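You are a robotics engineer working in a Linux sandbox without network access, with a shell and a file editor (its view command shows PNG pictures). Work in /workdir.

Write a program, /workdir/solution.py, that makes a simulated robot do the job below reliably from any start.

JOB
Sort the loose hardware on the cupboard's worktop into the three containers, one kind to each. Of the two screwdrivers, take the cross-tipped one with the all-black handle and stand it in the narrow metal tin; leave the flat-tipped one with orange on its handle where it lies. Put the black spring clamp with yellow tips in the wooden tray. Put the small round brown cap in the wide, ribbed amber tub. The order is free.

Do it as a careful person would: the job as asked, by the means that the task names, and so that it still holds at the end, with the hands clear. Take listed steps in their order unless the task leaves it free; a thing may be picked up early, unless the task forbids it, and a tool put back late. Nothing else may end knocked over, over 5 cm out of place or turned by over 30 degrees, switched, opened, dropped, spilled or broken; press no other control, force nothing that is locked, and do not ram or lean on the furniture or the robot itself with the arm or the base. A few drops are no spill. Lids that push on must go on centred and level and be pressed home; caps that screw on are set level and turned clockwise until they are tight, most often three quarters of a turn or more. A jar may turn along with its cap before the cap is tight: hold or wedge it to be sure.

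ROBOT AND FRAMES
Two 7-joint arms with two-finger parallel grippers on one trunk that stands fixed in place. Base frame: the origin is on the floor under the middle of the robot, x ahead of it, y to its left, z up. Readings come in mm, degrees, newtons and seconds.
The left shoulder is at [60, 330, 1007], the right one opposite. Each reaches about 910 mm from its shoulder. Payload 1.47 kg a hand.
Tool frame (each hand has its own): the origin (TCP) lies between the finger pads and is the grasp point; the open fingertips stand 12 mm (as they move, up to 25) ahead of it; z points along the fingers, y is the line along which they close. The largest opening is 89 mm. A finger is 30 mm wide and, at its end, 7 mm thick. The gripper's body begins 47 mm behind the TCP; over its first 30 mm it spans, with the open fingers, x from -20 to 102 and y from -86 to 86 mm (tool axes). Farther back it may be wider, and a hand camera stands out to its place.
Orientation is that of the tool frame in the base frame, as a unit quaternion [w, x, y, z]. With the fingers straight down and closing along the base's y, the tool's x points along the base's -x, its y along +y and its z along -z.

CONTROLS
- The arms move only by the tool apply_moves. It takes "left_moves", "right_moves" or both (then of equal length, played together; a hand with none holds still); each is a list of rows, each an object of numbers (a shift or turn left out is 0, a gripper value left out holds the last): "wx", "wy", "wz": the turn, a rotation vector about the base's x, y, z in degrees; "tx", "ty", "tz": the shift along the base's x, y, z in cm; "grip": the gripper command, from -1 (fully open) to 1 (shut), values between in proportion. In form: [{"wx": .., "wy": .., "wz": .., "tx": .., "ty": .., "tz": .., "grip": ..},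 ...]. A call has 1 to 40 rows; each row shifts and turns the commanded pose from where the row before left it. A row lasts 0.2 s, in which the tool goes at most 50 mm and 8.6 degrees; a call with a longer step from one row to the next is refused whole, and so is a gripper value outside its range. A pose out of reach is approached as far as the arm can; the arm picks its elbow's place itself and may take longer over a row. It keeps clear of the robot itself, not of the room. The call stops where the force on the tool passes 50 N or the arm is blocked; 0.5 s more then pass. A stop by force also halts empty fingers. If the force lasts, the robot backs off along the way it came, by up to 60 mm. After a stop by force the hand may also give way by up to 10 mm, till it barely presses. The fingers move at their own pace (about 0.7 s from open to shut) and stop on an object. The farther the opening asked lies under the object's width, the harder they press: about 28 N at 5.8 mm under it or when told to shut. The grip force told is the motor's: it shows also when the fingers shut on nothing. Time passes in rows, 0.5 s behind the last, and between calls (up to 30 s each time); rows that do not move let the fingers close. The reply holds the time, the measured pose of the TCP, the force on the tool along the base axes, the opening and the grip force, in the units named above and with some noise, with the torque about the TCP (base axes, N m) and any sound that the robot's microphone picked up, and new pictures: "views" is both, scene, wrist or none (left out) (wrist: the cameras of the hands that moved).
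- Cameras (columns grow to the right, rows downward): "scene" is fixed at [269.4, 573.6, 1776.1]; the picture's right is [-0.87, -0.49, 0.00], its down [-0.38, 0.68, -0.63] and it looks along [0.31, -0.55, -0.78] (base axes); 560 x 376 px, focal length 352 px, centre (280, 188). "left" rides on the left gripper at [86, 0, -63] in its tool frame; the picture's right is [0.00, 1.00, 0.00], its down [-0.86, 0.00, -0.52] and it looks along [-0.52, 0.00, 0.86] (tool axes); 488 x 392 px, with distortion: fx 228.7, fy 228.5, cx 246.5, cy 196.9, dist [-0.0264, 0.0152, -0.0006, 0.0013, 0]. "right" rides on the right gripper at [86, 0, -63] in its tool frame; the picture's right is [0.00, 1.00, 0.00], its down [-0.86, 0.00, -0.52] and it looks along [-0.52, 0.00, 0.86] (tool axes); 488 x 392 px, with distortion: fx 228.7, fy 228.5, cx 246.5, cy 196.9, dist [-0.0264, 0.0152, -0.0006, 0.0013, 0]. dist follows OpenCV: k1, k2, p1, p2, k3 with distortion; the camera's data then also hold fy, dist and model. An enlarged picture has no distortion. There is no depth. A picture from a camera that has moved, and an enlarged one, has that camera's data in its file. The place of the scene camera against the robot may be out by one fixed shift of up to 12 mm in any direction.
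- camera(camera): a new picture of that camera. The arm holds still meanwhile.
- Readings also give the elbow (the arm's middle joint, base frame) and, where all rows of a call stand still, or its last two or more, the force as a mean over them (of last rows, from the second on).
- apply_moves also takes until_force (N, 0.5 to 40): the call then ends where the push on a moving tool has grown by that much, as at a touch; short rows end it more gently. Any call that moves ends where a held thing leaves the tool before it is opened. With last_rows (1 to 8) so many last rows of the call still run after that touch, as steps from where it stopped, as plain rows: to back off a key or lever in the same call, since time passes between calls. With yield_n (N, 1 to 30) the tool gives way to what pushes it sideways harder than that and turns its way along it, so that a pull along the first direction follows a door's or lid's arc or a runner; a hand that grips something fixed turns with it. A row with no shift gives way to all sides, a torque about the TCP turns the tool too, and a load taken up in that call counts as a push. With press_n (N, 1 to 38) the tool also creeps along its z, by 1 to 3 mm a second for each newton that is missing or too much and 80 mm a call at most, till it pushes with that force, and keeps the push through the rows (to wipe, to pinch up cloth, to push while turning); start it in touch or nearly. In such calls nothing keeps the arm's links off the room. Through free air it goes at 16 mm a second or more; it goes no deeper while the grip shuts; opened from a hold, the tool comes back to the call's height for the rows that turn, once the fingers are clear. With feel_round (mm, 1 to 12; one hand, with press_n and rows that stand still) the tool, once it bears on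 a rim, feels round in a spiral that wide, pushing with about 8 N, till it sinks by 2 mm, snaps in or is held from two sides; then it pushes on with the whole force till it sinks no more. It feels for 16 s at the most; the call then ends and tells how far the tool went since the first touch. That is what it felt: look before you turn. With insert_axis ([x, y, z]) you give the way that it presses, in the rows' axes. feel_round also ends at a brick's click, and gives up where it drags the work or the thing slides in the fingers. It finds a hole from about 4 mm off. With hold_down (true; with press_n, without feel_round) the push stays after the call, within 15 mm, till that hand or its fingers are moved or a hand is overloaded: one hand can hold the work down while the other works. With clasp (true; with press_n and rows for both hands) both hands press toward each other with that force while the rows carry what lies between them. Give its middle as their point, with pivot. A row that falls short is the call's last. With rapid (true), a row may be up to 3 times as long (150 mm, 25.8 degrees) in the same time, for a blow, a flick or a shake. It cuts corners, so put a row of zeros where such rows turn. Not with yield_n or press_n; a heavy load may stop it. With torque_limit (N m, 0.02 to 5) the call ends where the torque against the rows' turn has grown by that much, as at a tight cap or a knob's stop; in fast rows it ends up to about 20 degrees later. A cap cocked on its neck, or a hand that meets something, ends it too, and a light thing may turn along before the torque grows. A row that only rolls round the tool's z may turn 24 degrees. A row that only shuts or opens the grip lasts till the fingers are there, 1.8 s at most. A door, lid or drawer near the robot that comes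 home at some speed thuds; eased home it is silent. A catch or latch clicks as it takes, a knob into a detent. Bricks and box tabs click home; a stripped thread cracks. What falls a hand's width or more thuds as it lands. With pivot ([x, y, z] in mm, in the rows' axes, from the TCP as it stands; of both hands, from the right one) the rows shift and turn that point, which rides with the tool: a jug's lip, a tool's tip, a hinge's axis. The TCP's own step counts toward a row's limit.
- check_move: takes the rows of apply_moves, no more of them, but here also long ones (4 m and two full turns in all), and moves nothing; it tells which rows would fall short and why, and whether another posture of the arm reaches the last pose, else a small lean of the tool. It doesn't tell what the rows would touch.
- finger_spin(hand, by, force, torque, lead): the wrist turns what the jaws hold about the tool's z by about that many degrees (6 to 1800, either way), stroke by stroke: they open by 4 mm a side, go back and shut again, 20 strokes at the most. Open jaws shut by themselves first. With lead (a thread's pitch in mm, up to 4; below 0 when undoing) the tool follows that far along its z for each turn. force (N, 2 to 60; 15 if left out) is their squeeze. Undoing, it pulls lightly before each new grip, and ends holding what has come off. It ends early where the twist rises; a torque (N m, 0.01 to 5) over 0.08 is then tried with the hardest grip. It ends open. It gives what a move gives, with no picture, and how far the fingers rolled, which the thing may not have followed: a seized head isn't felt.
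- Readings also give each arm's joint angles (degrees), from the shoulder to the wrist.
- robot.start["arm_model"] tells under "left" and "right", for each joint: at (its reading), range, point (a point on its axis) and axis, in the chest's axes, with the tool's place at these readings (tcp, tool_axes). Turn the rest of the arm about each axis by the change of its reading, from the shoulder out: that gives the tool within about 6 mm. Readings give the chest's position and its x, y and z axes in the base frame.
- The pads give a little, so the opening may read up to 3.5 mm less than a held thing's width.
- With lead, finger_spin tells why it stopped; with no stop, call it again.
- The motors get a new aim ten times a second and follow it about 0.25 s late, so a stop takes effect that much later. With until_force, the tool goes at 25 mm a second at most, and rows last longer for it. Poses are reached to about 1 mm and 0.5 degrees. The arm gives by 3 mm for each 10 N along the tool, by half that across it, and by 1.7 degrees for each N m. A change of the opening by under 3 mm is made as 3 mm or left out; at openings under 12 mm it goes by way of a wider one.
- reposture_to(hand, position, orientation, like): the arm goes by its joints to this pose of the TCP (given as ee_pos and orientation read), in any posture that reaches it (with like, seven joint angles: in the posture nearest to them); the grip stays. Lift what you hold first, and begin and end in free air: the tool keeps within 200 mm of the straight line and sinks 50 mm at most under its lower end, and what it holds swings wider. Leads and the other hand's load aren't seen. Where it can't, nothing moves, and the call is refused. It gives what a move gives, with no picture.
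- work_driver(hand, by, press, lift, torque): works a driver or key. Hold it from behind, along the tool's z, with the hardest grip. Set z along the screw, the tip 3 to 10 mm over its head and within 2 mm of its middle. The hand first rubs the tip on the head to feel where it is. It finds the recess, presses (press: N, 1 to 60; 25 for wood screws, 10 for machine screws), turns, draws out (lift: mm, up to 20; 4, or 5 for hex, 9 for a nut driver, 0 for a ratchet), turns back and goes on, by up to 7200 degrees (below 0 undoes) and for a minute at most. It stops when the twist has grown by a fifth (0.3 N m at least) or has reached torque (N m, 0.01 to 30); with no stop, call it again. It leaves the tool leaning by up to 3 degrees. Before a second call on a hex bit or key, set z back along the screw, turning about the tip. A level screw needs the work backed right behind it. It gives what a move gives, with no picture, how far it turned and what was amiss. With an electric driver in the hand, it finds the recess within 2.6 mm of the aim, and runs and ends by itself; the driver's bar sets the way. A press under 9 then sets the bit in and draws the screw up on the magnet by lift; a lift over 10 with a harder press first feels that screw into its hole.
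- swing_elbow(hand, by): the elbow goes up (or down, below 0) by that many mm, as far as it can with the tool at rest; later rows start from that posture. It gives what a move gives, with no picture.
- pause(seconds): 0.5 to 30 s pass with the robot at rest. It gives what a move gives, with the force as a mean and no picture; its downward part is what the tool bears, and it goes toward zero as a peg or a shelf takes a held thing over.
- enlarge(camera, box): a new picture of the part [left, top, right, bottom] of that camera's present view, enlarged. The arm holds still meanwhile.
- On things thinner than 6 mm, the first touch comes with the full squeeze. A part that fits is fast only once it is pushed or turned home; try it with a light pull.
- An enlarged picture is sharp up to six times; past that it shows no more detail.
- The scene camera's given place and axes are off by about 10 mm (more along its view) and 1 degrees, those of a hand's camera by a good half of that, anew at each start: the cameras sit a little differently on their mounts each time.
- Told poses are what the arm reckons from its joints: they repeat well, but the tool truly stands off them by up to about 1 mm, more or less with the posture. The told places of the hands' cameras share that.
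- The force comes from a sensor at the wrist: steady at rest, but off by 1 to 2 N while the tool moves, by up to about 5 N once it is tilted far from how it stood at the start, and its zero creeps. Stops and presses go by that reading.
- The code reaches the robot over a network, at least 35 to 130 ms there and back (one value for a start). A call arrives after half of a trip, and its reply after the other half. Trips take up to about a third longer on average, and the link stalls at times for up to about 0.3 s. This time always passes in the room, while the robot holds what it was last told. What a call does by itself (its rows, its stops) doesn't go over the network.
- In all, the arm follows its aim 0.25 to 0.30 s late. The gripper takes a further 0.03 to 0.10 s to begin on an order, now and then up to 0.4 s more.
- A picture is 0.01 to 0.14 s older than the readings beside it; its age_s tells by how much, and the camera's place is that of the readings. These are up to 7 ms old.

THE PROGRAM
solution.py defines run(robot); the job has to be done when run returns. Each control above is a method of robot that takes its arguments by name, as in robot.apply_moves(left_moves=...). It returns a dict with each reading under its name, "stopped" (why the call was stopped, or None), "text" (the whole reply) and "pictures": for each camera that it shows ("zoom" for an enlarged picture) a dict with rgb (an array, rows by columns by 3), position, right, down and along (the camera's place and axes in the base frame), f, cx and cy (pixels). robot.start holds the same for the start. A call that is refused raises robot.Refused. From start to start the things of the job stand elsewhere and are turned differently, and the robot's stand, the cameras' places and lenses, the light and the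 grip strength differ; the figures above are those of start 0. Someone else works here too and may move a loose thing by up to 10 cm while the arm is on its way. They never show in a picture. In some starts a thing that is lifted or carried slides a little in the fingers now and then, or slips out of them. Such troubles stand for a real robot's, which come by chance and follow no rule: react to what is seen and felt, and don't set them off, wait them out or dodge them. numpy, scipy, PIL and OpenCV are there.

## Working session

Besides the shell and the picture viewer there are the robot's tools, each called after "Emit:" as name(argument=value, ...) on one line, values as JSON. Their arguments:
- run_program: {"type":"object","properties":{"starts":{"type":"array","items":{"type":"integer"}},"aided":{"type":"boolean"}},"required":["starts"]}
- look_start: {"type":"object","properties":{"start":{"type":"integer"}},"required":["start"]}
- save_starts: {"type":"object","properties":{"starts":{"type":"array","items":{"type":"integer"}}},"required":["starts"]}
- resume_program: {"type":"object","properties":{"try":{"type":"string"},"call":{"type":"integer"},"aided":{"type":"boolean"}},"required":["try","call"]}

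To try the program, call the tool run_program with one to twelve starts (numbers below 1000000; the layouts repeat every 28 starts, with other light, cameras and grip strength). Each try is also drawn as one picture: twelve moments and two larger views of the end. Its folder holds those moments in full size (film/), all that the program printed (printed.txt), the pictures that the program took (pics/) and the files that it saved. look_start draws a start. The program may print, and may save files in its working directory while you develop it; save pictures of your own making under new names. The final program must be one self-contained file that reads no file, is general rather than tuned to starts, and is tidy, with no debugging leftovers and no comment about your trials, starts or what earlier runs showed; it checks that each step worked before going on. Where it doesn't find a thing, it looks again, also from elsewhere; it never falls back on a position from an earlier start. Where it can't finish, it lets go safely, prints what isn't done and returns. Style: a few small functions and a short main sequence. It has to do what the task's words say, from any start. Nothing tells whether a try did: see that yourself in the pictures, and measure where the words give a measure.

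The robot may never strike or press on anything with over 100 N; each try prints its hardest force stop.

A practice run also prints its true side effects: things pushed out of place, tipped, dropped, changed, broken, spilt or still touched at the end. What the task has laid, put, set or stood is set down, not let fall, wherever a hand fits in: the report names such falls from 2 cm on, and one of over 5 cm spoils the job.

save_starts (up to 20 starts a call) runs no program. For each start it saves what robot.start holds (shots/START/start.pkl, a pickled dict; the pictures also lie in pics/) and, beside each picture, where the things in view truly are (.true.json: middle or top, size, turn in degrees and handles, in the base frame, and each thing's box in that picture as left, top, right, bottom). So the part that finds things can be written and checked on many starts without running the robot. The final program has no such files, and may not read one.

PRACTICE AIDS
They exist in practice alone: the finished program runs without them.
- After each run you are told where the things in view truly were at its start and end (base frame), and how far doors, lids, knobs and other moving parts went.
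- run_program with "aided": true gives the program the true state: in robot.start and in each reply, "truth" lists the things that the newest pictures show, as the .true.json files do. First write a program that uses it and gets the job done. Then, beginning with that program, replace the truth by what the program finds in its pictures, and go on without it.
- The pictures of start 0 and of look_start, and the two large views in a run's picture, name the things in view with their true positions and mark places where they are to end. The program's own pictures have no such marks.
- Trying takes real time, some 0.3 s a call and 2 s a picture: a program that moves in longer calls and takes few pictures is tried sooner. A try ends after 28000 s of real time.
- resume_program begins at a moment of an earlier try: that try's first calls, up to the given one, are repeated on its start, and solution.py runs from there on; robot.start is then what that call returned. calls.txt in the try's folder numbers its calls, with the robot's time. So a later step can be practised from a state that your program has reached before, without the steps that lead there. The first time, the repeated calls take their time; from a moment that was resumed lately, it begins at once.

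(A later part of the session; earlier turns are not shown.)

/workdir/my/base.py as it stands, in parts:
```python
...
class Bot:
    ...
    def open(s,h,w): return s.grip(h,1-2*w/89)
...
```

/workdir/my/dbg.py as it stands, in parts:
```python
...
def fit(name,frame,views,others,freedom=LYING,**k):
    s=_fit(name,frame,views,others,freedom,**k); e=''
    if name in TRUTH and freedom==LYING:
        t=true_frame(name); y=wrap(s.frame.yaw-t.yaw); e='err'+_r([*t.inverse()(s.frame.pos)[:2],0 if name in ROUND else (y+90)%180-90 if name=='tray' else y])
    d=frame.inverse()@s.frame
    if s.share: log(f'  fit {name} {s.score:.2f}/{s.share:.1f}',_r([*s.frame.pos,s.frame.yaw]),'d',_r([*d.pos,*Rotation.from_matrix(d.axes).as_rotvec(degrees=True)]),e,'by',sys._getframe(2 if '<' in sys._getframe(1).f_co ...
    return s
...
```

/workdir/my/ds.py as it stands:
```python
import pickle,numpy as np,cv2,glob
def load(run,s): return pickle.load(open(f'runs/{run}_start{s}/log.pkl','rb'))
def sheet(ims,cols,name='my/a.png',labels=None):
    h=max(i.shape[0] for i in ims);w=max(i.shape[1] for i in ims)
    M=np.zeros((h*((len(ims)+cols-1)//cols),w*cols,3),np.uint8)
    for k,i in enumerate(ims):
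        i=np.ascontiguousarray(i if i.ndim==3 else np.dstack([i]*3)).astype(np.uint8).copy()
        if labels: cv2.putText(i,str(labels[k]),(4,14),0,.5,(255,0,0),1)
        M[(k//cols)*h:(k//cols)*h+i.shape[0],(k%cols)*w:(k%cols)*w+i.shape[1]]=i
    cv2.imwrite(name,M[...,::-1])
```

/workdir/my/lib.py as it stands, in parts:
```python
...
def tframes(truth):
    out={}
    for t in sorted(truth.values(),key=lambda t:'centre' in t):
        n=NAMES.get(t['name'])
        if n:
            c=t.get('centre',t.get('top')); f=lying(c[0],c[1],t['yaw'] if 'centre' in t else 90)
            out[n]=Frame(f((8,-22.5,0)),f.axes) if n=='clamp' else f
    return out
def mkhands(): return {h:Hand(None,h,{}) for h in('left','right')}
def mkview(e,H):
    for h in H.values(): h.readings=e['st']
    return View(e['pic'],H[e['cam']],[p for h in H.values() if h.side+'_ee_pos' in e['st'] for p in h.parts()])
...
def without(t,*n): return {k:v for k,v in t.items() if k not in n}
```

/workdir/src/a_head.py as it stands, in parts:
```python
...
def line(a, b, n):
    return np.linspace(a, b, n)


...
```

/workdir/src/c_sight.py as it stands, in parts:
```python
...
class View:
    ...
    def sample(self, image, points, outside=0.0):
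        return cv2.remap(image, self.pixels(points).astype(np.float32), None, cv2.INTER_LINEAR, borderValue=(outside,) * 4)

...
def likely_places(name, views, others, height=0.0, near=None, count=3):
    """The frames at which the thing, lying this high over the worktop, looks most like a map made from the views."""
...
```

```bash
cd /workdir && awk '/PLAN screwdriver/{f=1} f' runs/009_start19/trace.txt | grep -v "g=-1.00" | cut -c1-190 | head -60
```

```text
PLAN screwdriver left [433 97 880 77 -16] 6 32 -> [580 -21 983 -34 74]
#123 t=170.8 r n=1   [309 -370 1192] j [14 -66 -10 135 -13 80 6] w 88.8 F [0.0, 0.2, 0.0] 
#125 t=172.8 l n=1 g=0.28  [388 80 1092] j [86 -42 -31 136 -45 62 55] w 31.8 F [-0.3, 0.1, 0.1] 
#127 t=176.7 l n=16   [432 97 980] j [76 -13 -48 126 6 59 102] w 31.8 F [0.0, -0.2, 0.1] 
#128 pic 23 left
  fit screwdriver 0.71/1.0 [427 74 850 77] d [1 0 0 0 0 0] err[4 -1 0] by check_still_there
#129 t=181.2 l n=23  uf [433 96 908] j [79 -6 -52 134 14 47 94] w 31.8 F [0.3, 0.4, 0.6] row 19 (left hand): the force on the tool changed by as muc
#130 t=182.2 l n=7  uf [433 96 908] j [79 -6 -52 133 15 47 93] w 31.8 F [0.3, 0.5, 1.1] row 2 (left hand): the force on the tool changed by as much
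SETBACK the fingers met something on their way to the screwdriver
#131 t=183.6 l n=4   [433 97 1080] j [76 -16 -45 112 4 75 107] w 31.8 F [0.4, -0.1, 0.4] 
#132 t=184.4 l n=1   [432 96 1081] j [76 -17 -45 112 4 74 108] w 31.8 F [0.0, -0.2, 0.1] 
#133 t=187.4 l n=12   [309 370 1192] j [72 -80 -16 130 -47 107 44] w 31.8 F [-0.5, 0.1, -0.2] 
#136 t=192.2 r n=14   [423 -39 1092] j [18 -25 22 130 -5 46 29] w 88.8 F [-0.3, 0.5, 0.1] 
#138 pic 24 right
#139 t=193.8 l n=1   [309 370 1192] j [72 -79 -16 130 -47 107 44] w 88.8 F [-0.6, 0.1, -0.2] 
#142 t=195.9 r n=3   [463 -40 1092] j [16 -19 22 126 -8 44 27] w 88.8 F [0.0, 0.1, -0.1] 
#144 pic 25 right
  fit standing screwdriver 0.00/1.0 [595 -30 851 1] d [3 -1 0 5 -5 0]  by is_put_away
  fit standing screwdriver 0.18/1.0 [589 -30 850 1] d [-3 -1 0 12 -10 0]  by is_put_away
  fit standing screwdriver 0.00/0.8 [586 -32 851 -1] d [-6 -3 0 5 8 0]  by is_put_away
  fit standing screwdriver 0.00/0.8 [597 -33 850 -1] d [4 -3 0 5 -1 0]  by is_put_away
  fit standing screwdriver 0.04/1.0 [585 -27 849 0] d [-7 3 0 7 -3 0]  by is_put_away
  fit standing screwdriver 0.03/1.0 [568 -21 848 0] d [-24 9 0 9 -4 0]  by is_put_away
  fit standing screwdriver 0.00/0.8 [596 -30 850 0] d [4 -1 0 0 5 0]  by is_put_away
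  fit standing screwdriver 0.00/0.8 [601 -28 849 0] d [8 1 0 0 -2 0]  by is_put_away
  fit standing screwdriver 0.00/1.0 [587 -24 849 0] d [-6 5 0 2 -3 0]  by is_put_away
  fit standing screwdriver 0.05/1.0 [594 -29 850 -1] d [2 1 0 0 -11 0]  by is_put_away
  fit standing screwdriver 0.00/1.0 [583 -16 851 -1] d [-9 14 0 4 -14 0]  by is_put_away
  fit standing screwdriver 0.00/0.4 [604 -62 846 3] d [12 -32 -1 3 30 0]  by is_put_away
  fit standing screwdriver 0.00/1.0 [594 -17 852 -1] d [1 13 0 -2 -5 0]  by is_put_away
  fit standing screwdriver 0.00/1.0 [580 -8 853 -1] d [-12 22 0 0 -8 0]  by is_put_away
  fit standing screwdriver 0.06/1.0 [593 -20 851 -1] d [1 10 0 1 -6 0]  by is_put_away
  fit standing screwdriver 0.00/0.5 [609 -36 846 7] d [17 -7 0 7 24 0]  by is_put_away
#145 t=200.5 r n=9   [309 -370 1192] j [12 -66 -10 135 -12 79 5] w 88.8 F [0.4, 0.1, 0.1] 
#148 t=204.5 l n=12   [388 85 1092] j [94 -46 -36 136 -51 68 59] w 88.8 F [-0.9, -0.3, -0.2] 
#150 pic 26 left
  fit tray 0.79/0.8 [612 150 850 90] d [0 0 0 0 0 0] err[0 -2 0] by update
  fit tin 0.98/0.6 [592 -30 850 0] d [0 0 0 0 0 0] err[0 -2 0] by update
  fit screwdriver 0.84/1.0 [431 173 850 77] d [98 19 0 0 0 1] err[5 -1 -1] by update
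#151 t=206.3 r n=1   [309 -370 1192] j [12 -66 -9 135 -12 79 5] w 88.8 F [0.2, 0.5, 0.0] 
#154 t=208.8 l n=5   [391 181 1091] j [84 -60 -33 142 -53 75 56] w 88.8 F [-0.6, 0.1, -0.3] 
#156 pic 27 left
  fit tray 0.86/0.7 [613 150 850 90] d [0 0 0 0 0 -1] err[0 -3 0] by update
  fit tin 0.97/0.5 [592 -29 850 0] d [0 0 0 0 0 0] err[1 -2 0] by update
  fit screwdriver 0.87/1.0 [431 171 850 78] d [-2 0 0 0 0 0] err[3 -1 0] by update
PLAN screwdriver left [436 194 880 78 -16] 6 32 -> [580 -21 983 -34 74]
#158 t=210.8 r n=1   [308 -370 1192] j [12 -66 -9 135 -11 79 5] w 88.8 F [0.6, -0.1, -0.2] 
#160 t=212.9 l n=1 g=0.28  [391 181 1091] j [84 -60 -32 142 -53 75 56] w 31.4 F [-0.4, 0.0, -0.2] 
#162 t=216.6 l n=15   [437 194 981] j [79 -31 -59 131 -11 63 106] w 31.4 F [0.2, -0.3, 0.4] 
#163 pic 28 left
  fit screwdriver 0.71/1.0 [431 172 850 78] d [1 0 0 0 0 0] err[4 -1 0] by check_still_there
#164 t=221.9 l n=23  uf [437 194 879] j [89 -23 -75 140 -9 45 99] w 31.4 F [0.2, -0.4, 0.3] 
#165 pic 29 left
  fit screwdriver 0.45/1.0 [432 174 850 77] d [4 0 0 0 0 0] err[7 -1 -1] by check_still_there
#166 t=223.2 l n=1 g=1.00  [437 194 879] j [89 -23 -75 140 -9 45 99] w 5.9 F [0.1, -0.2, 0.5] 
#167 t=224.2 l n=2   [436 194 909] j [84 -25 -68 138 -10 51 101] w 5.9 F [0.4, -0.1, -0.4] 
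#169 t=227.2 l n=21   [496 105 973] j [107 -6 -71 121 -30 57 84] w 0.0 F [-0.4, 0.4, -0.2] row 9 (left hand): the held thing left the tool; the comman
SETBACK the left hand did not arrive (stopped in row 9 (left hand): the held thing left the tool; the commanded pose is now the measured one)
#170 t=228.4 l n=3   [496 104 1080] j [106 -12 -63 107 -32 75 82] w 0.0 F [-0.7, 0.3, -0.2] 
#171 t=229.2 r n=1   [308 -370 1192] j [12 -66 -9 135 -12 79 5] w 88.8 F [0.2, 0.2, 0.4] 
```

```bash
cd /workdir && for s in 6 18; do echo == $s; awk '/PLAN screwdriver/{f=1} f' runs/009_start$s/trace.txt | grep -v "g=-1.00" | grep -v "fit standing" | cut -c1-150 | head -48; done
```

```text
== 6
PLAN screwdriver right [449 -151 880 95 -16] 6 32 -> [642 -55 983 25 74]
#120 t=163.0 l n=1   [309 370 1192] j [65 -78 -16 131 -44 102 41] w 88.9 F [0.4, 0.2, 0.5] 
#122 t=165.0 r n=1 g=0.28  [412 -182 1092] j [40 -43 -10 143 -22 51 30] w 32.0 F [0.1, 0.3, -0.1] 
#124 t=168.7 r n=15   [449 -152 980] j [65 -4 -32 118 -17 73 -57] w 32.0 F [-0.1, 0.1, -0.2] 
#125 pic 23 right
  fit screwdriver 0.75/1.0 [451 -174 850 95] d [1 0 0 0 0 0] err[6 -2 0] by check_still_there
#126 t=174.0 r n=23  uf [449 -152 881] j [63 5 -32 127 -14 57 -55] w 32.0 F [-0.1, 0.1, -0.4] 
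#127 pic 24 right
  fit screwdriver 0.60/1.0 [450 -172 850 95] d [3 1 0 0 0 0] err[8 -1 0] by check_still_there
#128 t=175.3 r n=1 g=1.00  [449 -152 881] j [63 4 -32 127 -14 57 -55] w 6.1 F [0.1, 0.4, -0.2] 
#129 t=176.3 r n=2   [449 -152 911] j [63 2 -31 125 -15 62 -55] w 6.1 F [-0.1, 0.1, -1.1] 
#131 t=178.3 r n=18   [511 -120 963] j [56 0 -35 120 12 52 -58] w 0.0 F [0.3, 0.0, -0.2] row 6 (right hand): the held thing left the tool; the comma
SETBACK the right hand did not arrive (stopped in row 6 (right hand): the held thing left the tool; the commanded pose is now the measured one)
#132 t=179.5 r n=3   [511 -120 1079] j [55 -4 -33 105 8 71 -53] w 0.0 F [0.3, 0.0, -0.2] 
#133 t=180.3 r n=1   [512 -121 1081] j [55 -4 -33 104 8 71 -53] w 0.0 F [0.3, 0.0, -0.1] 
#134 t=183.0 r n=10   [308 -370 1191] j [17 -67 -11 135 -15 80 9] w 0.0 F [0.0, 0.2, -0.3] 
#137 t=187.5 l n=11   [579 260 1192] j [96 -38 -58 102 -52 75 40] w 88.9 F [-0.1, 0.1, -0.1] 
#139 pic 25 left
#141 t=190.6 l n=8   [378 310 1191] j [72 -65 -24 128 -48 93 46] w 88.9 F [0.5, -0.2, -0.1] 
#143 pic 26 left
#145 t=194.2 l n=10   [536 299 1102] j [105 -80 -56 106 -53 91 -26] w 88.9 F [0.5, 0.0, 0.3] 
#147 pic 27 left
#149 t=199.3 l n=18   [513 197 1123] j [116 -21 -78 93 -31 93 98] w 88.9 F [-0.5, 0.1, 0.4] 
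#151 pic 28 left
CAL left [2.5, 0.09, 8.48, 0.32, -0.12, -0.44]
#152 t=203.9 l n=8   [309 370 1192] j [84 -82 -14 129 -51 116 51] w 88.9 F [0.4, 0.1, 0.4] 
#155 t=207.6 r n=11   [580 -260 1193] j [24 -13 -12 105 -10 57 14] w 88.9 F [0.3, 0.2, -0.2] 
#157 pic 29 right
#159 t=210.9 r n=8   [379 -310 1191] j [21 -52 -8 132 -14 70 15] w 88.9 F [0.1, 0.5, 0.0] 
#161 pic 30 right
#163 t=214.4 r n=10   [536 -299 1102] j [72 -29 -67 111 2 67 -65] w 88.9 F [0.3, -0.1, 0.0] 
#165 pic 31 right
#167 t=219.6 r n=18   [514 -196 1122] j [36 -2 -14 94 -11 86 83] w 88.9 F [-0.1, 0.3, -0.3] 
#169 pic 32 right
CAL right [-0.62, -1.55, -11.13, 0.08, -0.11, -0.65]
  fit tub 0.86/1.0 [726 -274 850 0] d [0 0 0 0 0 0] err[0 0 0] by update
  fit tray 0.71/1.0 [674 128 850 -90] d [1 3 0 0 0 1] err[-2 0 0] by update
  fit tin 0.86/1.0 [654 -51 850 0] d [-1 -2 0 0 0 0] err[-1 0 0] by update
  fit flat screwdriver 0.55/1.0 [852 51 850 92] d [1 -1 0 0 0 -1] err[1 2 2] by update
  fit flat screwdriver 0.55/1.0 [852 51 850 92] d [3 0 0 0 0 4] err[1 2 2] by search
  fit flat screwdriver 0.00/1.0 [854 -66 850 -90] d [3 -2 0 0 0 -2] err[-116 0 180] by search
  fit flat screwdriver 0.00/1.0 [575 -397 850 174] d [22 -1 0 0 0 -2] err[-447 279 84] by search
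  fit screwdriver 0.43/1.0 [551 -396 850 175] d [14 -2 0 0 0 -1] err[-232 -107 93] by search
  fit screwdriver 0.43/1.0 [552 -396 850 175] d [72 2 0 0 0 -1] err[-232 -108 93] by search
  fit screwdriver 0.76/1.0 [480 -147 850 82] d [6 1 0 0 0 2] err[4 -2 0] by search
#170 t=225.1 l n=1   [309 370 1192] j [84 -82 -14 129 -51 116 50] w 88.9 F [0.7, -0.3, 0.5] 
#173 t=228.9 r n=11   [484 -61 1092] j [50 -16 -12 124 -22 46 37] w 88.9 F [0.1, 0.2, -0.2] 
#175 pic 33 right
== 18
PLAN screwdriver right [465 -119 880 95 -16] 6 32 -> [575 -145 983 20 74]
#120 t=166.2 l n=1   [309 370 1191] j [67 -79 -16 131 -44 103 41] w 88.8 F [-0.1, 0.0, 0.2] 
#122 t=168.2 r n=1 g=0.28  [427 -159 1092] j [60 -41 -23 139 -35 55 41] w 31.7 F [0.2, -1.4, -0.5] 
#124 t=171.7 r n=14   [465 -119 980] j [93 6 -61 111 -9 74 -61] w 31.7 F [-0.1, -0.7, 0.5] 
#125 pic 23 right
  fit screwdriver 0.75/1.0 [466 -142 850 96] d [1 1 0 0 0 0] err[7 0 1] by check_still_there
#126 t=176.9 r n=23  uf [466 -119 881] j [89 16 -59 121 0 58 -64] w 31.7 F [-0.3, -0.2, 0.9] 
#127 pic 24 right
  fit screwdriver 0.54/0.9 [465 -140 850 95] d [3 2 0 0 0 0] err[9 2 0] by check_still_there
#128 t=178.2 r n=1 g=1.00  [466 -119 881] j [89 16 -59 121 0 58 -64] w 5.9 F [-0.3, -0.1, 0.8] 
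#129 t=179.2 r n=2   [466 -119 911] j [93 13 -62 118 -3 62 -63] w 5.9 F [0.0, 0.1, 0.6] 
SETBACK the screwdriver slipped out of the fingers
#130 t=179.9 r n=4   [465 -119 944] j [94 9 -63 116 -7 67 -61] w 0.0 F [-0.4, -0.2, 0.7] row 1 (right hand): the held thing left the tool; the comma
#131 t=181.3 r n=4   [465 -119 1080] j [94 3 -61 97 -12 89 -61] w 0.0 F [0.1, -0.2, 0.5] 
#132 t=184.7 r n=14   [310 -370 1192] j [43 -72 -16 133 -32 90 26] w 0.0 F [0.0, -1.5, -0.3] 
#135 t=189.1 l n=11   [579 260 1191] j [98 -40 -58 102 -54 77 41] w 88.8 F [-0.2, -0.2, 0.6] 
#137 pic 25 left
#139 t=192.5 l n=8   [378 310 1192] j [74 -66 -24 127 -48 94 47] w 88.8 F [0.1, -0.1, 0.6] 
#141 pic 26 left
#143 t=196.8 l n=10   [536 299 1102] j [106 -81 -55 106 -54 92 -25] w 88.8 F [-0.3, 0.0, 0.6] 
#145 pic 27 left
#147 t=202.9 l n=18   [514 196 1124] j [118 -24 -78 92 -33 95 99] w 88.8 F [-0.1, -0.2, 0.3] 
#149 pic 28 left
CAL left [0.02, 1.15, -0.94, -0.24, 0.15, 0.28]
#150 t=207.3 l n=8   [309 370 1191] j [85 -83 -14 129 -52 116 51] w 88.8 F [0.1, -0.5, 0.3] 
#153 t=211.1 r n=11   [579 -260 1192] j [62 -19 -43 104 -25 61 24] w 88.8 F [-0.3, -1.4, -0.2] 
#155 pic 29 right
#157 t=214.3 r n=8   [378 -309 1191] j [49 -58 -19 130 -33 79 34] w 88.8 F [-0.6, -1.2, -0.2] 
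#159 pic 30 right
#161 t=217.8 r n=10   [536 -298 1101] j [93 -60 -65 109 -34 76 -39] w 88.8 F [0.3, -0.3, -0.8] 
#163 pic 31 right
#165 t=222.9 r n=18   [514 -197 1124] j [70 -3 -47 94 -12 86 84] w 88.8 F [-0.2, 0.1, 0.3] 
#167 pic 32 right
CAL right [-1.9, -4.39, 5.38, 0.14, -0.03, -0.44]
  fit tub 0.87/1.0 [633 -302 850 0] d [4 -4 0 0 0 0] err[0 -1 0] by update
  fit tray 0.65/0.9 [609 38 850 -90] d [3 -1 0 0 0 0] err[0 1 0] by update
  fit tin 0.64/0.8 [590 -140 850 0] d [1 -1 0 0 0 0] err[2 0 0] by update
  fit flat screwdriver 0.53/1.0 [787 -39 850 92] d [-5 -3 0 0 0 0] err[3 3 2] by update
  fit flat screwdriver 0.53/1.0 [787 -39 850 91] d [0 2 0 0 0 3] err[3 3 1] by search
  fit flat screwdriver 0.23/1.0 [793 -148 850 -85] d [-5 1 0 0 0 3] err[-106 -3 -175] by search
  fit flat screwdriver 0.00/1.0 [449 -148 850 89] d [2 1 0 0 0 1] err[-106 341 -1] by search
  fit screwdriver 0.69/1.0 [450 -135 850 88] d [3 1 0 0 0 0] err[7 -6 -4] by search
  fit screwdriver 0.00/0.7 [767 -396 850 177] d [4 1 0 0 0 1] err[-266 -314 85] by search
  fit screwdriver 0.42/1.0 [841 -392 850 9] d [13 -1 0 0 0 1] err[-263 -388 -83] by search
#168 t=227.8 l n=1   [309 371 1192] j [85 -83 -14 129 -52 116 51] w 88.8 F [0.0, 0.0, 0.5] 
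#171 t=231.6 r n=11   [420 -146 1091] j [79 -46 -33 137 -48 65 54] w 88.8 F [0.2, -1.6, 0.0] 
#173 pic 33 right
#174 t=233.2 l n=1   [308 371 1191] j [85 -82 -14 129 -52 116 51] w 88.8 F [-0.2, 0.0, 0.7] 
```

```bash
cd /workdir && for s in 6 7 18; do echo == $s; grep -n -B3 "fit standing" runs/009_start$s/trace.txt | grep "pic" | head -4;  grep "fit standing" runs/009_start$s/trace.txt | sort -k4 -r | head -2; done; awk '/SETBACK the left hand did not/{f=1} f' runs/009_start19/trace.txt | grep -E "SETBACK|PLAN|fit screw|pic|uf|g=1" | cut -c1-140 | sed -n 9,40p
```

```text
== 6
198-#181 pic 34 right
259-#225 pic 41 right
  fit standing screwdriver 0.37/1.0 [639 -29 852 0] d [-15 22 0 -1 -11 0]  by is_put_away
  fit standing screwdriver 0.34/1.0 [641 -31 847 1] d [-13 19 1 10 -5 0]  by is_put_away
== 7
340-#287 pic 58 right
409-#338 pic 67 right
476-#386 pic 77 right
543-#434 pic 87 right
  fit standing screwdriver 0.43/0.8 [604 -168 848 0] d [15 -16 0 -5 -1 0]  by is_put_away
  fit standing screwdriver 0.37/1.0 [581 -127 847 1] d [-9 25 -1 6 -7 0]  by is_put_away
== 18
199-#179 pic 34 right
271-#237 pic 45 right
335-#285 pic 55 right
399-#333 pic 65 right
  fit standing screwdriver 0.40/0.7 [610 -168 853 0] d [20 -28 0 -2 1 0]  by is_put_away
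  fit standing screwdriver 0.36/0.7 [607 -162 852 -1] d [17 -22 0 0 3 0]  by is_put_away
#206 pic 37 right
  fit screwdriver 0.47/1.0 [553 -347 850 175] d [18 1 0 0 0 -1] err[-296 -388 128] by search
  fit screwdriver 0.32/0.9 [481 139 850 46] d [1 -4 0 0 0 -2] err[10 -3 -1] by search
  fit screwdriver 0.32/0.5 [766 -359 850 -179] d [4 -1 0 0 0 -3] err[-159 -553 134] by search
#212 pic 38 right
#218 pic 39 right
#224 pic 40 right
  fit screwdriver 0.46/1.0 [555 -351 850 174] d [-3 3 0 0 0 -1] err[-297 -392 127] by update
  fit screwdriver 0.54/1.0 [550 -364 850 -175] d [5 1 0 0 0 1] err[-311 -397 138] by search
  fit screwdriver 0.55/1.0 [631 -365 850 -6] d [4 -8 0 0 0 -6] err[-256 -457 -53] by search
#230 pic 41 right
  fit screwdriver 0.53/1.0 [687 -367 850 -5] d [57 4 0 0 0 0] err[-219 -500 -52] by update
  fit screwdriver 0.60/1.0 [760 -366 850 -175] d [5 0 0 0 0 1] err[-169 -553 138] by search
  fit screwdriver 0.58/1.0 [581 -353 850 174] d [1 -1 0 0 0 -2] err[-282 -412 127] by search
  fit screwdriver 0.55/1.0 [703 -367 850 -5] d [19 -7 0 0 0 -5] err[-208 -511 -52] by search
#236 pic 42 right
  fit screwdriver 0.57/1.0 [775 -367 850 -175] d [-14 2 0 0 0 0] err[-159 -564 138] by update
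  fit screwdriver 0.57/1.0 [776 -367 850 -175] d [1 1 0 0 0 1] err[-159 -565 138] by search
  fit screwdriver 0.00/1.0 [882 -356 850 4] d [0 4 0 0 0 4] err[-78 -635 -43] by search
  fit screwdriver 0.48/1.0 [598 -353 850 174] d [-1 -4 0 0 0 -2] err[-270 -425 127] by search
SETBACK there is no room to take the screwdriver
#242 pic 43 right
#248 pic 44 right
#254 pic 45 right
  fit screwdriver 0.56/1.0 [777 -368 850 -175] d [-1 0 0 0 0 0] err[-158 -566 138] by update
  fit screwdriver 0.56/1.0 [777 -368 850 -175] d [0 2 0 0 0 1] err[-158 -566 138] by search
  fit screwdriver 0.08/1.0 [883 -356 850 4] d [1 4 0 0 0 4] err[-78 -636 -43] by search
SETBACK there is no room to take the screwdriver
#260 pic 46 right
#266 pic 47 right
#272 pic 48 right
  fit screwdriver 0.57/1.0 [776 -367 850 -175] d [1 0 0 0 0 0] err[-158 -565 138] by update
```

```bash
cd /workdir && python - <<'E'
import sys;sys.path.insert(0,'my')
from ds import *
ims=[];lab=[]
for s,idx in ((6,[41,42]),(7,[58,59]),(18,[45,46]),(19,[40,41,35])):
    L=load('009',s)
    for i in idx: ims.append(L[i]['pic']['rgb']);lab.append(f'{s}:{i}')
print(ims[0].shape)
sheet([cv2.resize(i,(488,392),interpolation=cv2.INTER_AREA) for i in ims],3,labels=lab)
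E
```

```text
(392, 488, 3)
```

View /workdir/my/a.png

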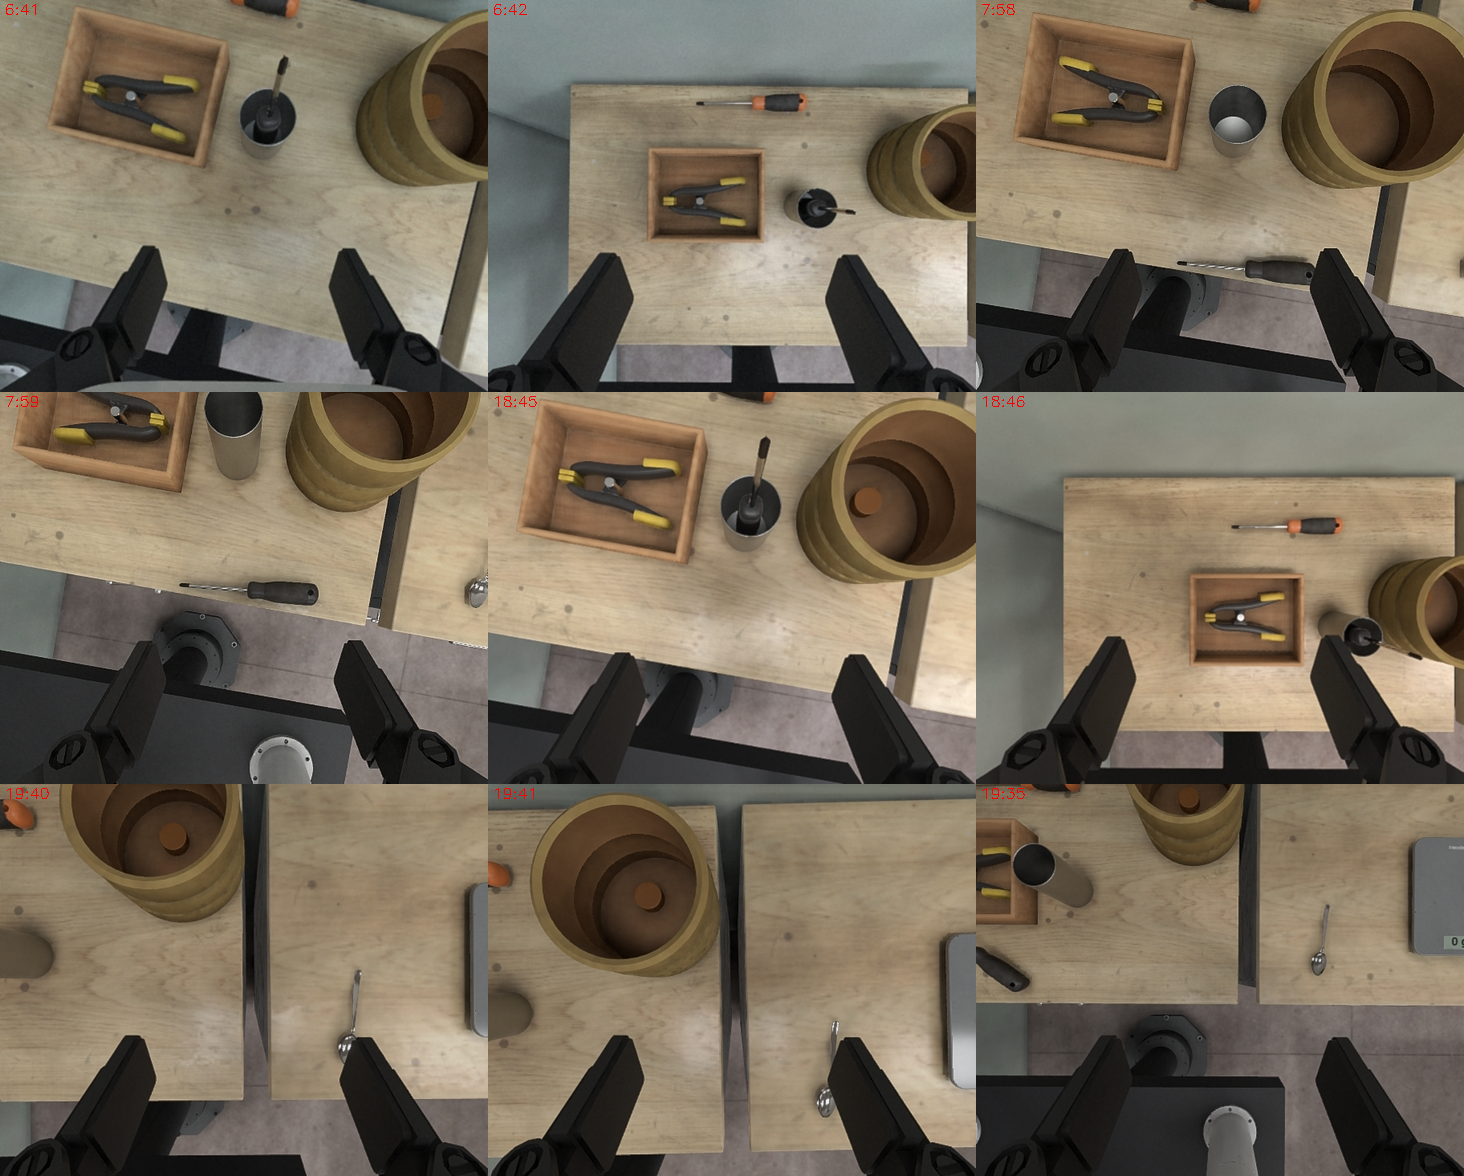

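```bash
cd /workdir && cat > my/t10.py <<'E'
exec(open('my/lib.py').read())
def share(colour,points,views,others):
    seen=[v.sample(v.seen(others),points[None]) for v in views]
    return sum(np.vdot(p,v.sample(v.colours[colour],points[None])) for v,p in zip(views,seen))/(np.sum(seen)+1e-3)
for s in (6,7,18,19):
    L=load('009',s); H=mkhands()
    for i,e in enumerate(L[:64]):
        if 'cal' in e: H[e['cam']].mount_error=e['cal']
        v=mkview(e,H)
        if i<8 or e['pic']['along'][2]>-.95 or e['pic']['position'][2]<1150 or i%2: continue
        T=tframes(e['truth']); o=without(T,'screwdriver')
        for f in likely_places('screwdriver',[v],o):
            r=fit('screwdriver',f,[v],o)
            if r.score>.35 and r.share>.5:
                d=r.frame; true=np.linalg.norm(d.pos-T['screwdriver'].pos)<25
                ends=[d(line((-135,y,15),(-115,y,15),8)) for y in(-6,0,6)]
                fl=[d(line((12,y,15),(50,y,15),8)) for y in(-8,8)]
                print(s,i,'T' if true else 'F',f'{r.score:.2f}',d.pos[:2].round(),round(d.yaw),'butt blk/wood %.2f %.2f'%tuple(share(c,np.vstack(ends),[v],o) for c in('black','wood')),'flank blk %.2f %.2f wood %.2f %.2f'%tuple(share(c,p,[v],o) for c in('black','wood') for p in fl))
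E
time python my/t10.py
```

```text
6 8 F 0.57 [369. 272.] 85 butt blk/wood 0.00 0.00 flank blk 0.01 0.11 wood 0.34 0.00
6 8 F 0.48 [368. 168.] -86 butt blk/wood 0.12 0.00 flank blk 0.00 0.00 wood 0.00 0.00
6 8 F 0.49 [667. 412.] -6 butt blk/wood 0.32 0.00 flank blk 0.16 0.49 wood 0.31 0.00
6 16 T 0.85 [ 452. -174.] 94 butt blk/wood 0.00 1.00 flank blk 0.00 0.00 wood 1.00 0.92
6 16 F 0.42 [ 596. -394.] 175 butt blk/wood 0.29 0.97 flank blk 0.76 0.83 wood 0.27 0.00
6 22 T 0.86 [ 451. -175.] 95 butt blk/wood 0.00 1.00 flank blk 0.00 0.00 wood 1.00 1.00
6 22 F 0.44 [ 561. -393.] 175 butt blk/wood 0.29 0.77 flank blk 0.80 0.39 wood 0.20 0.64
6 22 F 0.45 [ 584. -393.] 175 butt blk/wood 0.37 0.59 flank blk 0.83 0.34 wood 0.17 0.81
6 26 F 0.44 [578. 414.] -6 butt blk/wood 0.25 0.00 flank blk 0.31 0.89 wood 0.61 0.00
6 26 F 0.45 [665. 414.] -175 butt blk/wood 0.46 0.00 flank blk 0.89 0.26 wood 0.00 0.64
6 26 F 0.50 [473. 414.] -175 butt blk/wood 0.83 0.00 flank blk 0.11 0.06 wood 0.00 0.84
6 30 F 0.56 [ 516. -399.] 5 butt blk/wood 0.00 0.00 flank blk 1.00 0.60 wood 0.00 0.36
6 30 F 0.54 [ 561. -399.] 175 butt blk/wood 0.99 0.00 flank blk 0.55 1.00 wood 0.34 0.00
6 30 T 0.85 [ 477. -153.] 82 butt blk/wood 0.00 1.00 flank blk 0.00 0.00 wood 1.00 1.00
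6 34 T 0.79 [ 480. -147.] 82 butt blk/wood 0.00 0.00 flank blk 0.00 0.00 wood 1.00 1.00
6 34 F 0.41 [372. -87.] -84 butt blk/wood 0.00 0.00 flank blk 0.00 0.05 wood 0.00 0.34
6 40 F 0.56 [371. -60.] -84 butt blk/wood 0.00 0.00 flank blk 0.40 0.24 wood 0.00 0.36
6 40 F 0.60 [370.  45.] 85 butt blk/wood 0.59 0.00 flank blk 0.00 0.00 wood 0.00 0.00
6 40 F 0.52 [372.   7.] 82 butt blk/wood 0.00 0.00 flank blk 0.17 0.95 wood 0.59 0.00
6 42 F 0.49 [681. 409.] -173 butt blk/wood 0.43 0.00 flank blk 0.65 0.44 wood 0.00 0.20
6 42 F 0.46 [638. 409.] -173 butt blk/wood 0.82 0.00 flank blk 0.58 0.38 wood 0.00 0.55
6 42 F 0.49 [372. 107.] 84 butt blk/wood 0.00 0.00 flank blk 0.00 0.00 wood 0.18 0.00
6 44 F 0.40 [884.  49.] 89 butt blk/wood 0.40 0.45 flank blk 0.31 0.00 wood 0.00 1.00
6 44 F 0.46 [884. -57.] -88 butt blk/wood 0.30 0.66 flank blk 0.00 0.28 wood 1.00 0.00
6 44 F 0.42 [893. 139.] 97 butt blk/wood 0.19 0.00 flank blk 0.00 0.46 wood 0.00 0.46
6 46 F 0.54 [668. 411.] -173 butt blk/wood 0.40 0.00 flank blk 0.68 0.24 wood 0.00 0.54
6 46 F 0.52 [769. 411.] -6 butt blk/wood 0.76 0.00 flank blk 0.19 0.42 wood 0.36 0.00
6 46 F 0.47 [721. 411.] -6 butt blk/wood 0.31 0.00 flank blk 0.54 0.95 wood 0.38 0.00
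6 48 F 0.53 [582. 409.] -174 butt blk/wood 0.00 0.00 flank blk 0.37 0.23 wood 0.00 0.43
6 48 F 0.43 [895. 138.] 97 butt blk/wood 0.20 0.00 flank blk 0.00 0.46 wood 0.00 0.51
6 50 F 0.48 [643. 413.] -175 butt blk/wood 0.48 0.00 flank blk 0.12 0.31 wood 0.00 0.72
6 50 F 0.48 [372. 216.] 84 butt blk/wood 0.00 0.00 flank blk 0.34 0.02 wood 0.38 0.00
6 50 F 0.53 [885.  52.] 86 butt blk/wood 0.00 1.00 flank blk 0.11 0.00 wood 0.00 1.00
6 52 F 0.52 [371. 138.] -85 butt blk/wood 0.01 0.00 flank blk 0.04 0.08 wood 0.00 0.25
6 52 F 0.53 [676. 411.] -6 butt blk/wood 0.28 0.00 flank blk 0.21 0.53 wood 0.59 0.00
6 54 F 0.50 [ 565. -396.] 175 butt blk/wood 0.91 0.03 flank blk 0.35 1.00 wood 0.53 0.00
6 54 F 0.48 [ 641. -405.] -2 butt blk/wood 1.00 0.00 flank blk 0.57 1.00 wood 0.38 0.00
6 54 F 0.58 [ 767. -406.] -178 butt blk/wood 0.00 0.00 flank blk 1.00 0.54 wood 0.00 0.52
6 56 F 0.48 [682. 408.] -174 butt blk/wood 0.40 0.00 flank blk 0.58 0.37 wood 0.00 0.35
6 56 F 0.54 [886.  56.] 86 butt blk/wood 0.03 1.00 flank blk 0.21 0.00 wood 0.00 1.00
6 56 F 0.55 [886. -66.] -86 butt blk/wood 0.01 1.00 flank blk 0.00 0.12 wood 1.00 0.00
6 58 F 0.40 [885.  51.] 89 butt blk/wood 0.48 0.31 flank blk 0.31 0.00 wood 0.00 1.00
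6 58 F 0.54 [883. -57.] -87 butt blk/wood 0.20 0.80 flank blk 0.00 0.30 wood 1.00 0.00
6 58 F 0.49 [372.  15.] -84 butt blk/wood 0.00 0.00 flank blk 0.00 0.05 wood 0.00 0.29
6 60 F 0.54 [670. 410.] -174 butt blk/wood 0.40 0.00 flank blk 0.68 0.25 wood 0.00 0.56
6 60 F 0.52 [768. 410.] -6 butt blk/wood 0.76 0.00 flank blk 0.22 0.43 wood 0.24 0.00
6 60 F 0.54 [886.  53.] 86 butt blk/wood 0.01 1.00 flank blk 0.10 0.00 wood 0.00 1.00
6 62 F 0.51 [571. 408.] -174 butt blk/wood 0.00 0.00 flank blk 0.28 0.13 wood 0.00 0.51
6 62 F 0.39 [894. 120.] 98 butt blk/wood 0.18 0.00 flank blk 0.00 0.47 wood 0.00 0.46
7 8 F 0.54 [372. 202.] 84 butt blk/wood 0.47 0.00 flank blk 0.06 0.07 wood 0.65 0.00
7 8 F 0.51 [587. 411.] -173 butt blk/wood 0.19 0.00 flank blk 0.46 0.29 wood 0.00 0.59
7 20 F 0.49 [602. 418.] -175 butt blk/wood 0.64 0.00 flank blk 0.84 0.31 wood 0.00 0.69
7 20 F 0.49 [675. 417.] -175 butt blk/wood 0.00 0.00 flank blk 0.87 0.24 wood 0.00 0.58
7 20 F 0.47 [572. 418.] -175 butt blk/wood 0.68 0.00 flank blk 0.94 0.32 wood 0.00 0.84
7 24 T 0.77 [ 397. -206.] 96 butt blk/wood 0.00 1.00 flank blk 0.00 0.00 wood 1.00 1.00
7 28 F 0.50 [680. 411.] -173 butt blk/wood 0.21 0.00 flank blk 0.47 0.31 wood 0.00 0.40
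7 28 F 0.50 [373. 111.] 84 butt blk/wood 0.00 0.00 flank blk 0.00 0.00 wood 0.49 0.00
7 28 F 0.44 [373.   7.] -84 butt blk/wood 0.00 0.00 flank blk 0.00 0.02 wood 0.00 0.23
7 30 T 0.58 [ 401. -203.] 94 butt blk/wood 0.00 0.00 flank blk 0.09 0.00 wood 0.88 1.00
7 30 F 0.43 [ 401. -233.] 94 butt blk/wood 0.00 0.00 flank blk 0.45 0.38 wood 0.10 0.60
7 32 F 0.42 [ 773. -392.] 176 butt blk/wood 0.00 0.00 flank blk 1.00 0.26 wood 0.00 0.00
7 32 F 0.55 [704. 407.] -173 butt blk/wood 0.00 0.00 flank blk 0.18 0.19 wood 0.00 0.00
7 34 T 0.59 [ 393. -201.] 98 butt blk/wood 0.00 1.00 flank blk 0.00 0.00 wood 0.00 0.00
7 34 F 0.45 [372. -12.] 84 butt blk/wood 0.00 0.00 flank blk 0.24 0.00 wood 0.30 0.00
7 36 T 0.35 [ 398. -208.] 93 butt blk/wood 0.00 1.00 flank blk 0.14 0.00 wood 0.73 1.00
7 38 F 0.54 [368. 227.] 85 butt blk/wood 0.85 0.00 flank blk 0.07 0.25 wood 0.71 0.00
7 38 F 0.53 [540. 415.] -174 butt blk/wood 0.37 0.00 flank blk 0.22 0.06 wood 0.00 0.57
7 42 T 0.63 [ 396. -201.] 95 butt blk/wood 0.00 1.00 flank blk 0.00 0.00 wood 1.00 0.77
7 46 T 0.81 [ 395. -202.] 96 butt blk/wood 0.00 1.00 flank blk 0.00 0.04 wood 1.00 1.00
7 46 F 0.36 [ 468. -395.] 177 butt blk/wood 0.22 0.00 flank blk 1.00 0.28 wood 0.00 0.00
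7 50 F 0.47 [601. 418.] -175 butt blk/wood 0.61 0.00 flank blk 0.82 0.40 wood 0.00 0.47
7 50 F 0.48 [564. 418.] -175 butt blk/wood 0.69 0.00 flank blk 0.86 0.37 wood 0.00 0.43
7 50 F 0.46 [654. 418.] -175 butt blk/wood 0.47 0.00 flank blk 0.89 0.37 wood 0.00 0.67
7 54 T 0.78 [ 398. -202.] 96 butt blk/wood 0.00 1.00 flank blk 0.00 0.00 wood 1.00 1.00
7 58 T 0.71 [ 400. -201.] 95 butt blk/wood 0.00 0.00 flank blk 0.00 0.00 wood 1.00 1.00
18 8 F 0.48 [369. 238.] 85 butt blk/wood 0.17 0.00 flank blk 0.11 0.00 wood 0.12 0.00
18 8 F 0.51 [682. 416.] -7 butt blk/wood 0.49 0.00 flank blk 0.17 0.33 wood 0.37 0.00
18 8 F 0.65 [366. 135.] -88 butt blk/wood 0.00 0.00 flank blk 0.00 0.00 wood 0.00 0.00
18 16 T 0.86 [ 468. -150.] 95 butt blk/wood 0.04 1.00 flank blk 0.00 0.00 wood 1.00 1.00
18 16 F 0.40 [ 473. -394.] 175 butt blk/wood 0.81 0.00 flank blk 0.48 0.90 wood 0.52 0.00
18 22 T 0.87 [ 467. -143.] 95 butt blk/wood 0.00 1.00 flank blk 0.01 0.01 wood 1.00 1.00
18 26 F 0.48 [594. 419.] -175 butt blk/wood 0.64 0.00 flank blk 0.94 0.51 wood 0.00 0.49
18 26 F 0.48 [551. 419.] -175 butt blk/wood 0.75 0.00 flank blk 0.95 0.47 wood 0.00 0.30
18 26 F 0.52 [471. 419.] -175 butt blk/wood 0.79 0.00 flank blk 0.21 0.19 wood 0.00 0.85
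18 30 T 0.76 [ 447. -143.] 90 butt blk/wood 0.00 1.00 flank blk 0.00 0.00 wood 1.00 1.00
18 34 T 0.83 [ 448. -136.] 88 butt blk/wood 0.00 1.00 flank blk 0.00 0.00 wood 1.00 0.92
18 44 F 0.54 [369. -56.] 85 butt blk/wood 0.24 0.00 flank blk 0.35 0.79 wood 0.70 0.00
18 44 F 0.47 [ 491. -387.] 9 butt blk/wood 0.00 0.00 flank blk 0.31 0.31 wood 0.00 0.68
18 46 F 0.50 [679. 412.] -174 butt blk/wood 0.24 0.00 flank blk 0.46 0.28 wood 0.00 0.32
18 46 F 0.48 [370. 110.] 84 butt blk/wood 0.00 0.00 flank blk 0.00 0.00 wood 0.37 0.00
18 46 F 0.41 [369.   5.] -83 butt blk/wood 0.00 0.00 flank blk 0.00 0.00 wood 0.00 0.03
18 48 F 0.46 [371.  17.] -84 butt blk/wood 0.00 0.00 flank blk 0.00 0.13 wood 0.00 0.49
18 48 F 0.44 [371. -21.] -84 butt blk/wood 0.06 0.00 flank blk 0.00 0.00 wood 0.00 0.47
18 50 F 0.46 [ 773. -389.] 175 butt blk/wood 0.00 0.00 flank blk 0.98 0.36 wood 0.00 0.00
18 50 F 0.44 [ 810. -388.] 8 butt blk/wood 0.00 0.00 flank blk 0.67 0.49 wood 0.00 0.43
18 52 F 0.48 [373.  27.] 84 butt blk/wood 0.01 0.00 flank blk 0.03 0.04 wood 0.49 0.00
18 52 F 0.48 [373. -12.] 84 butt blk/wood 0.00 0.00 flank blk 0.12 0.00 wood 0.52 0.00
18 52 F 0.41 [ 893. -184.] -96 butt blk/wood 0.00 0.00 flank blk 0.48 0.00 wood 0.45 0.00
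18 54 F 0.53 [368. -55.] 85 butt blk/wood 0.23 0.00 flank blk 0.39 0.76 wood 0.60 0.00
18 54 F 0.56 [ 368. -159.] -85 butt blk/wood 0.93 0.00 flank blk 0.26 0.13 wood 0.00 0.59
18 56 F 0.53 [668. 414.] -174 butt blk/wood 0.34 0.00 flank blk 0.60 0.26 wood 0.00 0.46
18 56 F 0.52 [766. 414.] -6 butt blk/wood 0.65 0.00 flank blk 0.17 0.36 wood 0.12 0.00
18 56 F 0.48 [371. 160.] 83 butt blk/wood 0.00 0.00 flank blk 0.00 0.00 wood 0.52 0.00
18 58 F 0.54 [574. 412.] -174 butt blk/wood 0.00 0.00 flank blk 0.32 0.14 wood 0.00 0.66
18 58 F 0.39 [370.  73.] -85 butt blk/wood 0.00 0.00 flank blk 0.00 0.00 wood 0.00 0.01
18 60 F 0.43 [ 773. -395.] 178 butt blk/wood 0.00 0.00 flank blk 1.00 0.50 wood 0.00 0.00
18 62 F 0.48 [ 375. -168.] -80 butt blk/wood 0.00 0.00 flank blk 0.00 0.01 wood 0.00 0.88
19 8 F 0.47 [701. 468.] -175 butt blk/wood 0.34 0.00 flank blk 0.98 0.40 wood 0.00 0.62
19 8 F 0.55 [584. 469.] -176 butt blk/wood 0.77 0.00 flank blk 0.10 0.16 wood 0.00 1.00
19 16 T 0.80 [428.  74.] 75 butt blk/wood 0.00 1.00 flank blk 0.00 0.00 wood 1.00 1.00
19 16 F 0.38 [ 543. -343.] 175 butt blk/wood 0.54 0.06 flank blk 0.66 0.99 wood 0.36 0.00
19 22 T 0.84 [428.  74.] 77 butt blk/wood 0.00 1.00 flank blk 0.00 0.04 wood 1.00 1.00
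19 24 T 0.83 [432. 172.] 77 butt blk/wood 0.00 1.00 flank blk 0.00 0.00 wood 1.00 1.00
19 24 F 0.52 [369.  25.] 85 butt blk/wood 0.17 0.00 flank blk 0.25 0.76 wood 0.65 0.00
19 26 T 0.84 [431. 173.] 77 butt blk/wood 0.00 1.00 flank blk 0.02 0.01 wood 1.00 1.00
19 30 F 0.54 [634. 463.] -174 butt blk/wood 0.32 0.00 flank blk 0.47 0.11 wood 0.00 0.65
19 30 F 0.53 [734. 464.] -6 butt blk/wood 0.67 0.00 flank blk 0.23 0.36 wood 0.25 0.00
19 30 F 0.45 [374. 217.] 83 butt blk/wood 0.03 0.00 flank blk 0.35 0.04 wood 0.59 0.00
19 32 T 0.62 [480. 140.] 46 butt blk/wood 0.00 0.93 flank blk 0.00 0.00 wood 0.97 1.00
19 32 F 0.53 [373. 241.] 85 butt blk/wood 0.04 0.00 flank blk 0.32 0.04 wood 0.54 0.00
19 34 T 0.79 [464. 151.] 58 butt blk/wood 0.00 0.00 flank blk 0.00 0.00 wood 1.00 1.00
19 34 F 0.53 [ 541. -356.] -176 butt blk/wood 1.00 0.00 flank blk 1.00 0.62 wood 0.00 0.57
19 34 F 0.53 [ 572. -347.] 175 butt blk/wood 1.00 0.00 flank blk 0.57 1.00 wood 0.36 0.00
19 36 F 0.50 [ 553. -346.] 175 butt blk/wood 0.98 0.00 flank blk 0.52 1.00 wood 0.53 0.00
19 36 F 0.50 [ 372. -131.] 85 butt blk/wood 0.05 0.00 flank blk 0.30 0.22 wood 0.69 0.00
19 38 T 0.92 [471. 144.] 52 butt blk/wood 0.00 1.00 flank blk 0.00 0.00 wood 1.00 1.00
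19 38 F 0.55 [369.  51.] 85 butt blk/wood 0.69 0.00 flank blk 0.15 0.45 wood 0.89 0.00
19 40 F 0.54 [ 550. -364.] -175 butt blk/wood 1.00 0.00 flank blk 0.94 0.38 wood 0.00 0.57
19 40 F 0.55 [ 631. -365.] -6 butt blk/wood 0.19 0.00 flank blk 0.33 1.00 wood 0.81 0.00
19 42 F 0.57 [ 776. -367.] -175 butt blk/wood 0.00 0.00 flank blk 1.00 0.59 wood 0.00 0.37
19 44 T 0.92 [469. 145.] 54 butt blk/wood 0.00 1.00 flank blk 0.00 0.00 wood 1.00 1.00
19 46 T 0.92 [471. 144.] 52 butt blk/wood 0.00 1.00 flank blk 0.00 0.00 wood 1.00 1.00
19 46 F 0.56 [369.  52.] 85 butt blk/wood 0.69 0.00 flank blk 0.10 0.45 wood 0.88 0.00
19 48 F 0.57 [ 776. -367.] -175 butt blk/wood 0.00 0.00 flank blk 1.00 0.65 wood 0.00 0.34
19 50 T 0.92 [469. 144.] 53 butt blk/wood 0.00 1.00 flank blk 0.00 0.00 wood 1.00 1.00
19 52 T 0.92 [471. 144.] 52 butt blk/wood 0.00 1.00 flank blk 0.00 0.00 wood 1.00 1.00
19 52 F 0.54 [369.  24.] 85 butt blk/wood 0.14 0.00 flank blk 0.32 0.75 wood 0.58 0.00
19 54 F 0.57 [ 775. -367.] -175 butt blk/wood 0.00 0.00 flank blk 1.00 0.57 wood 0.00 0.49
19 56 T 0.91 [469. 144.] 54 butt blk/wood 0.00 1.00 flank blk 0.00 0.00 wood 1.00 1.00
real	0m32.887s
user	0m32.693s
sys	0m0.152s
```

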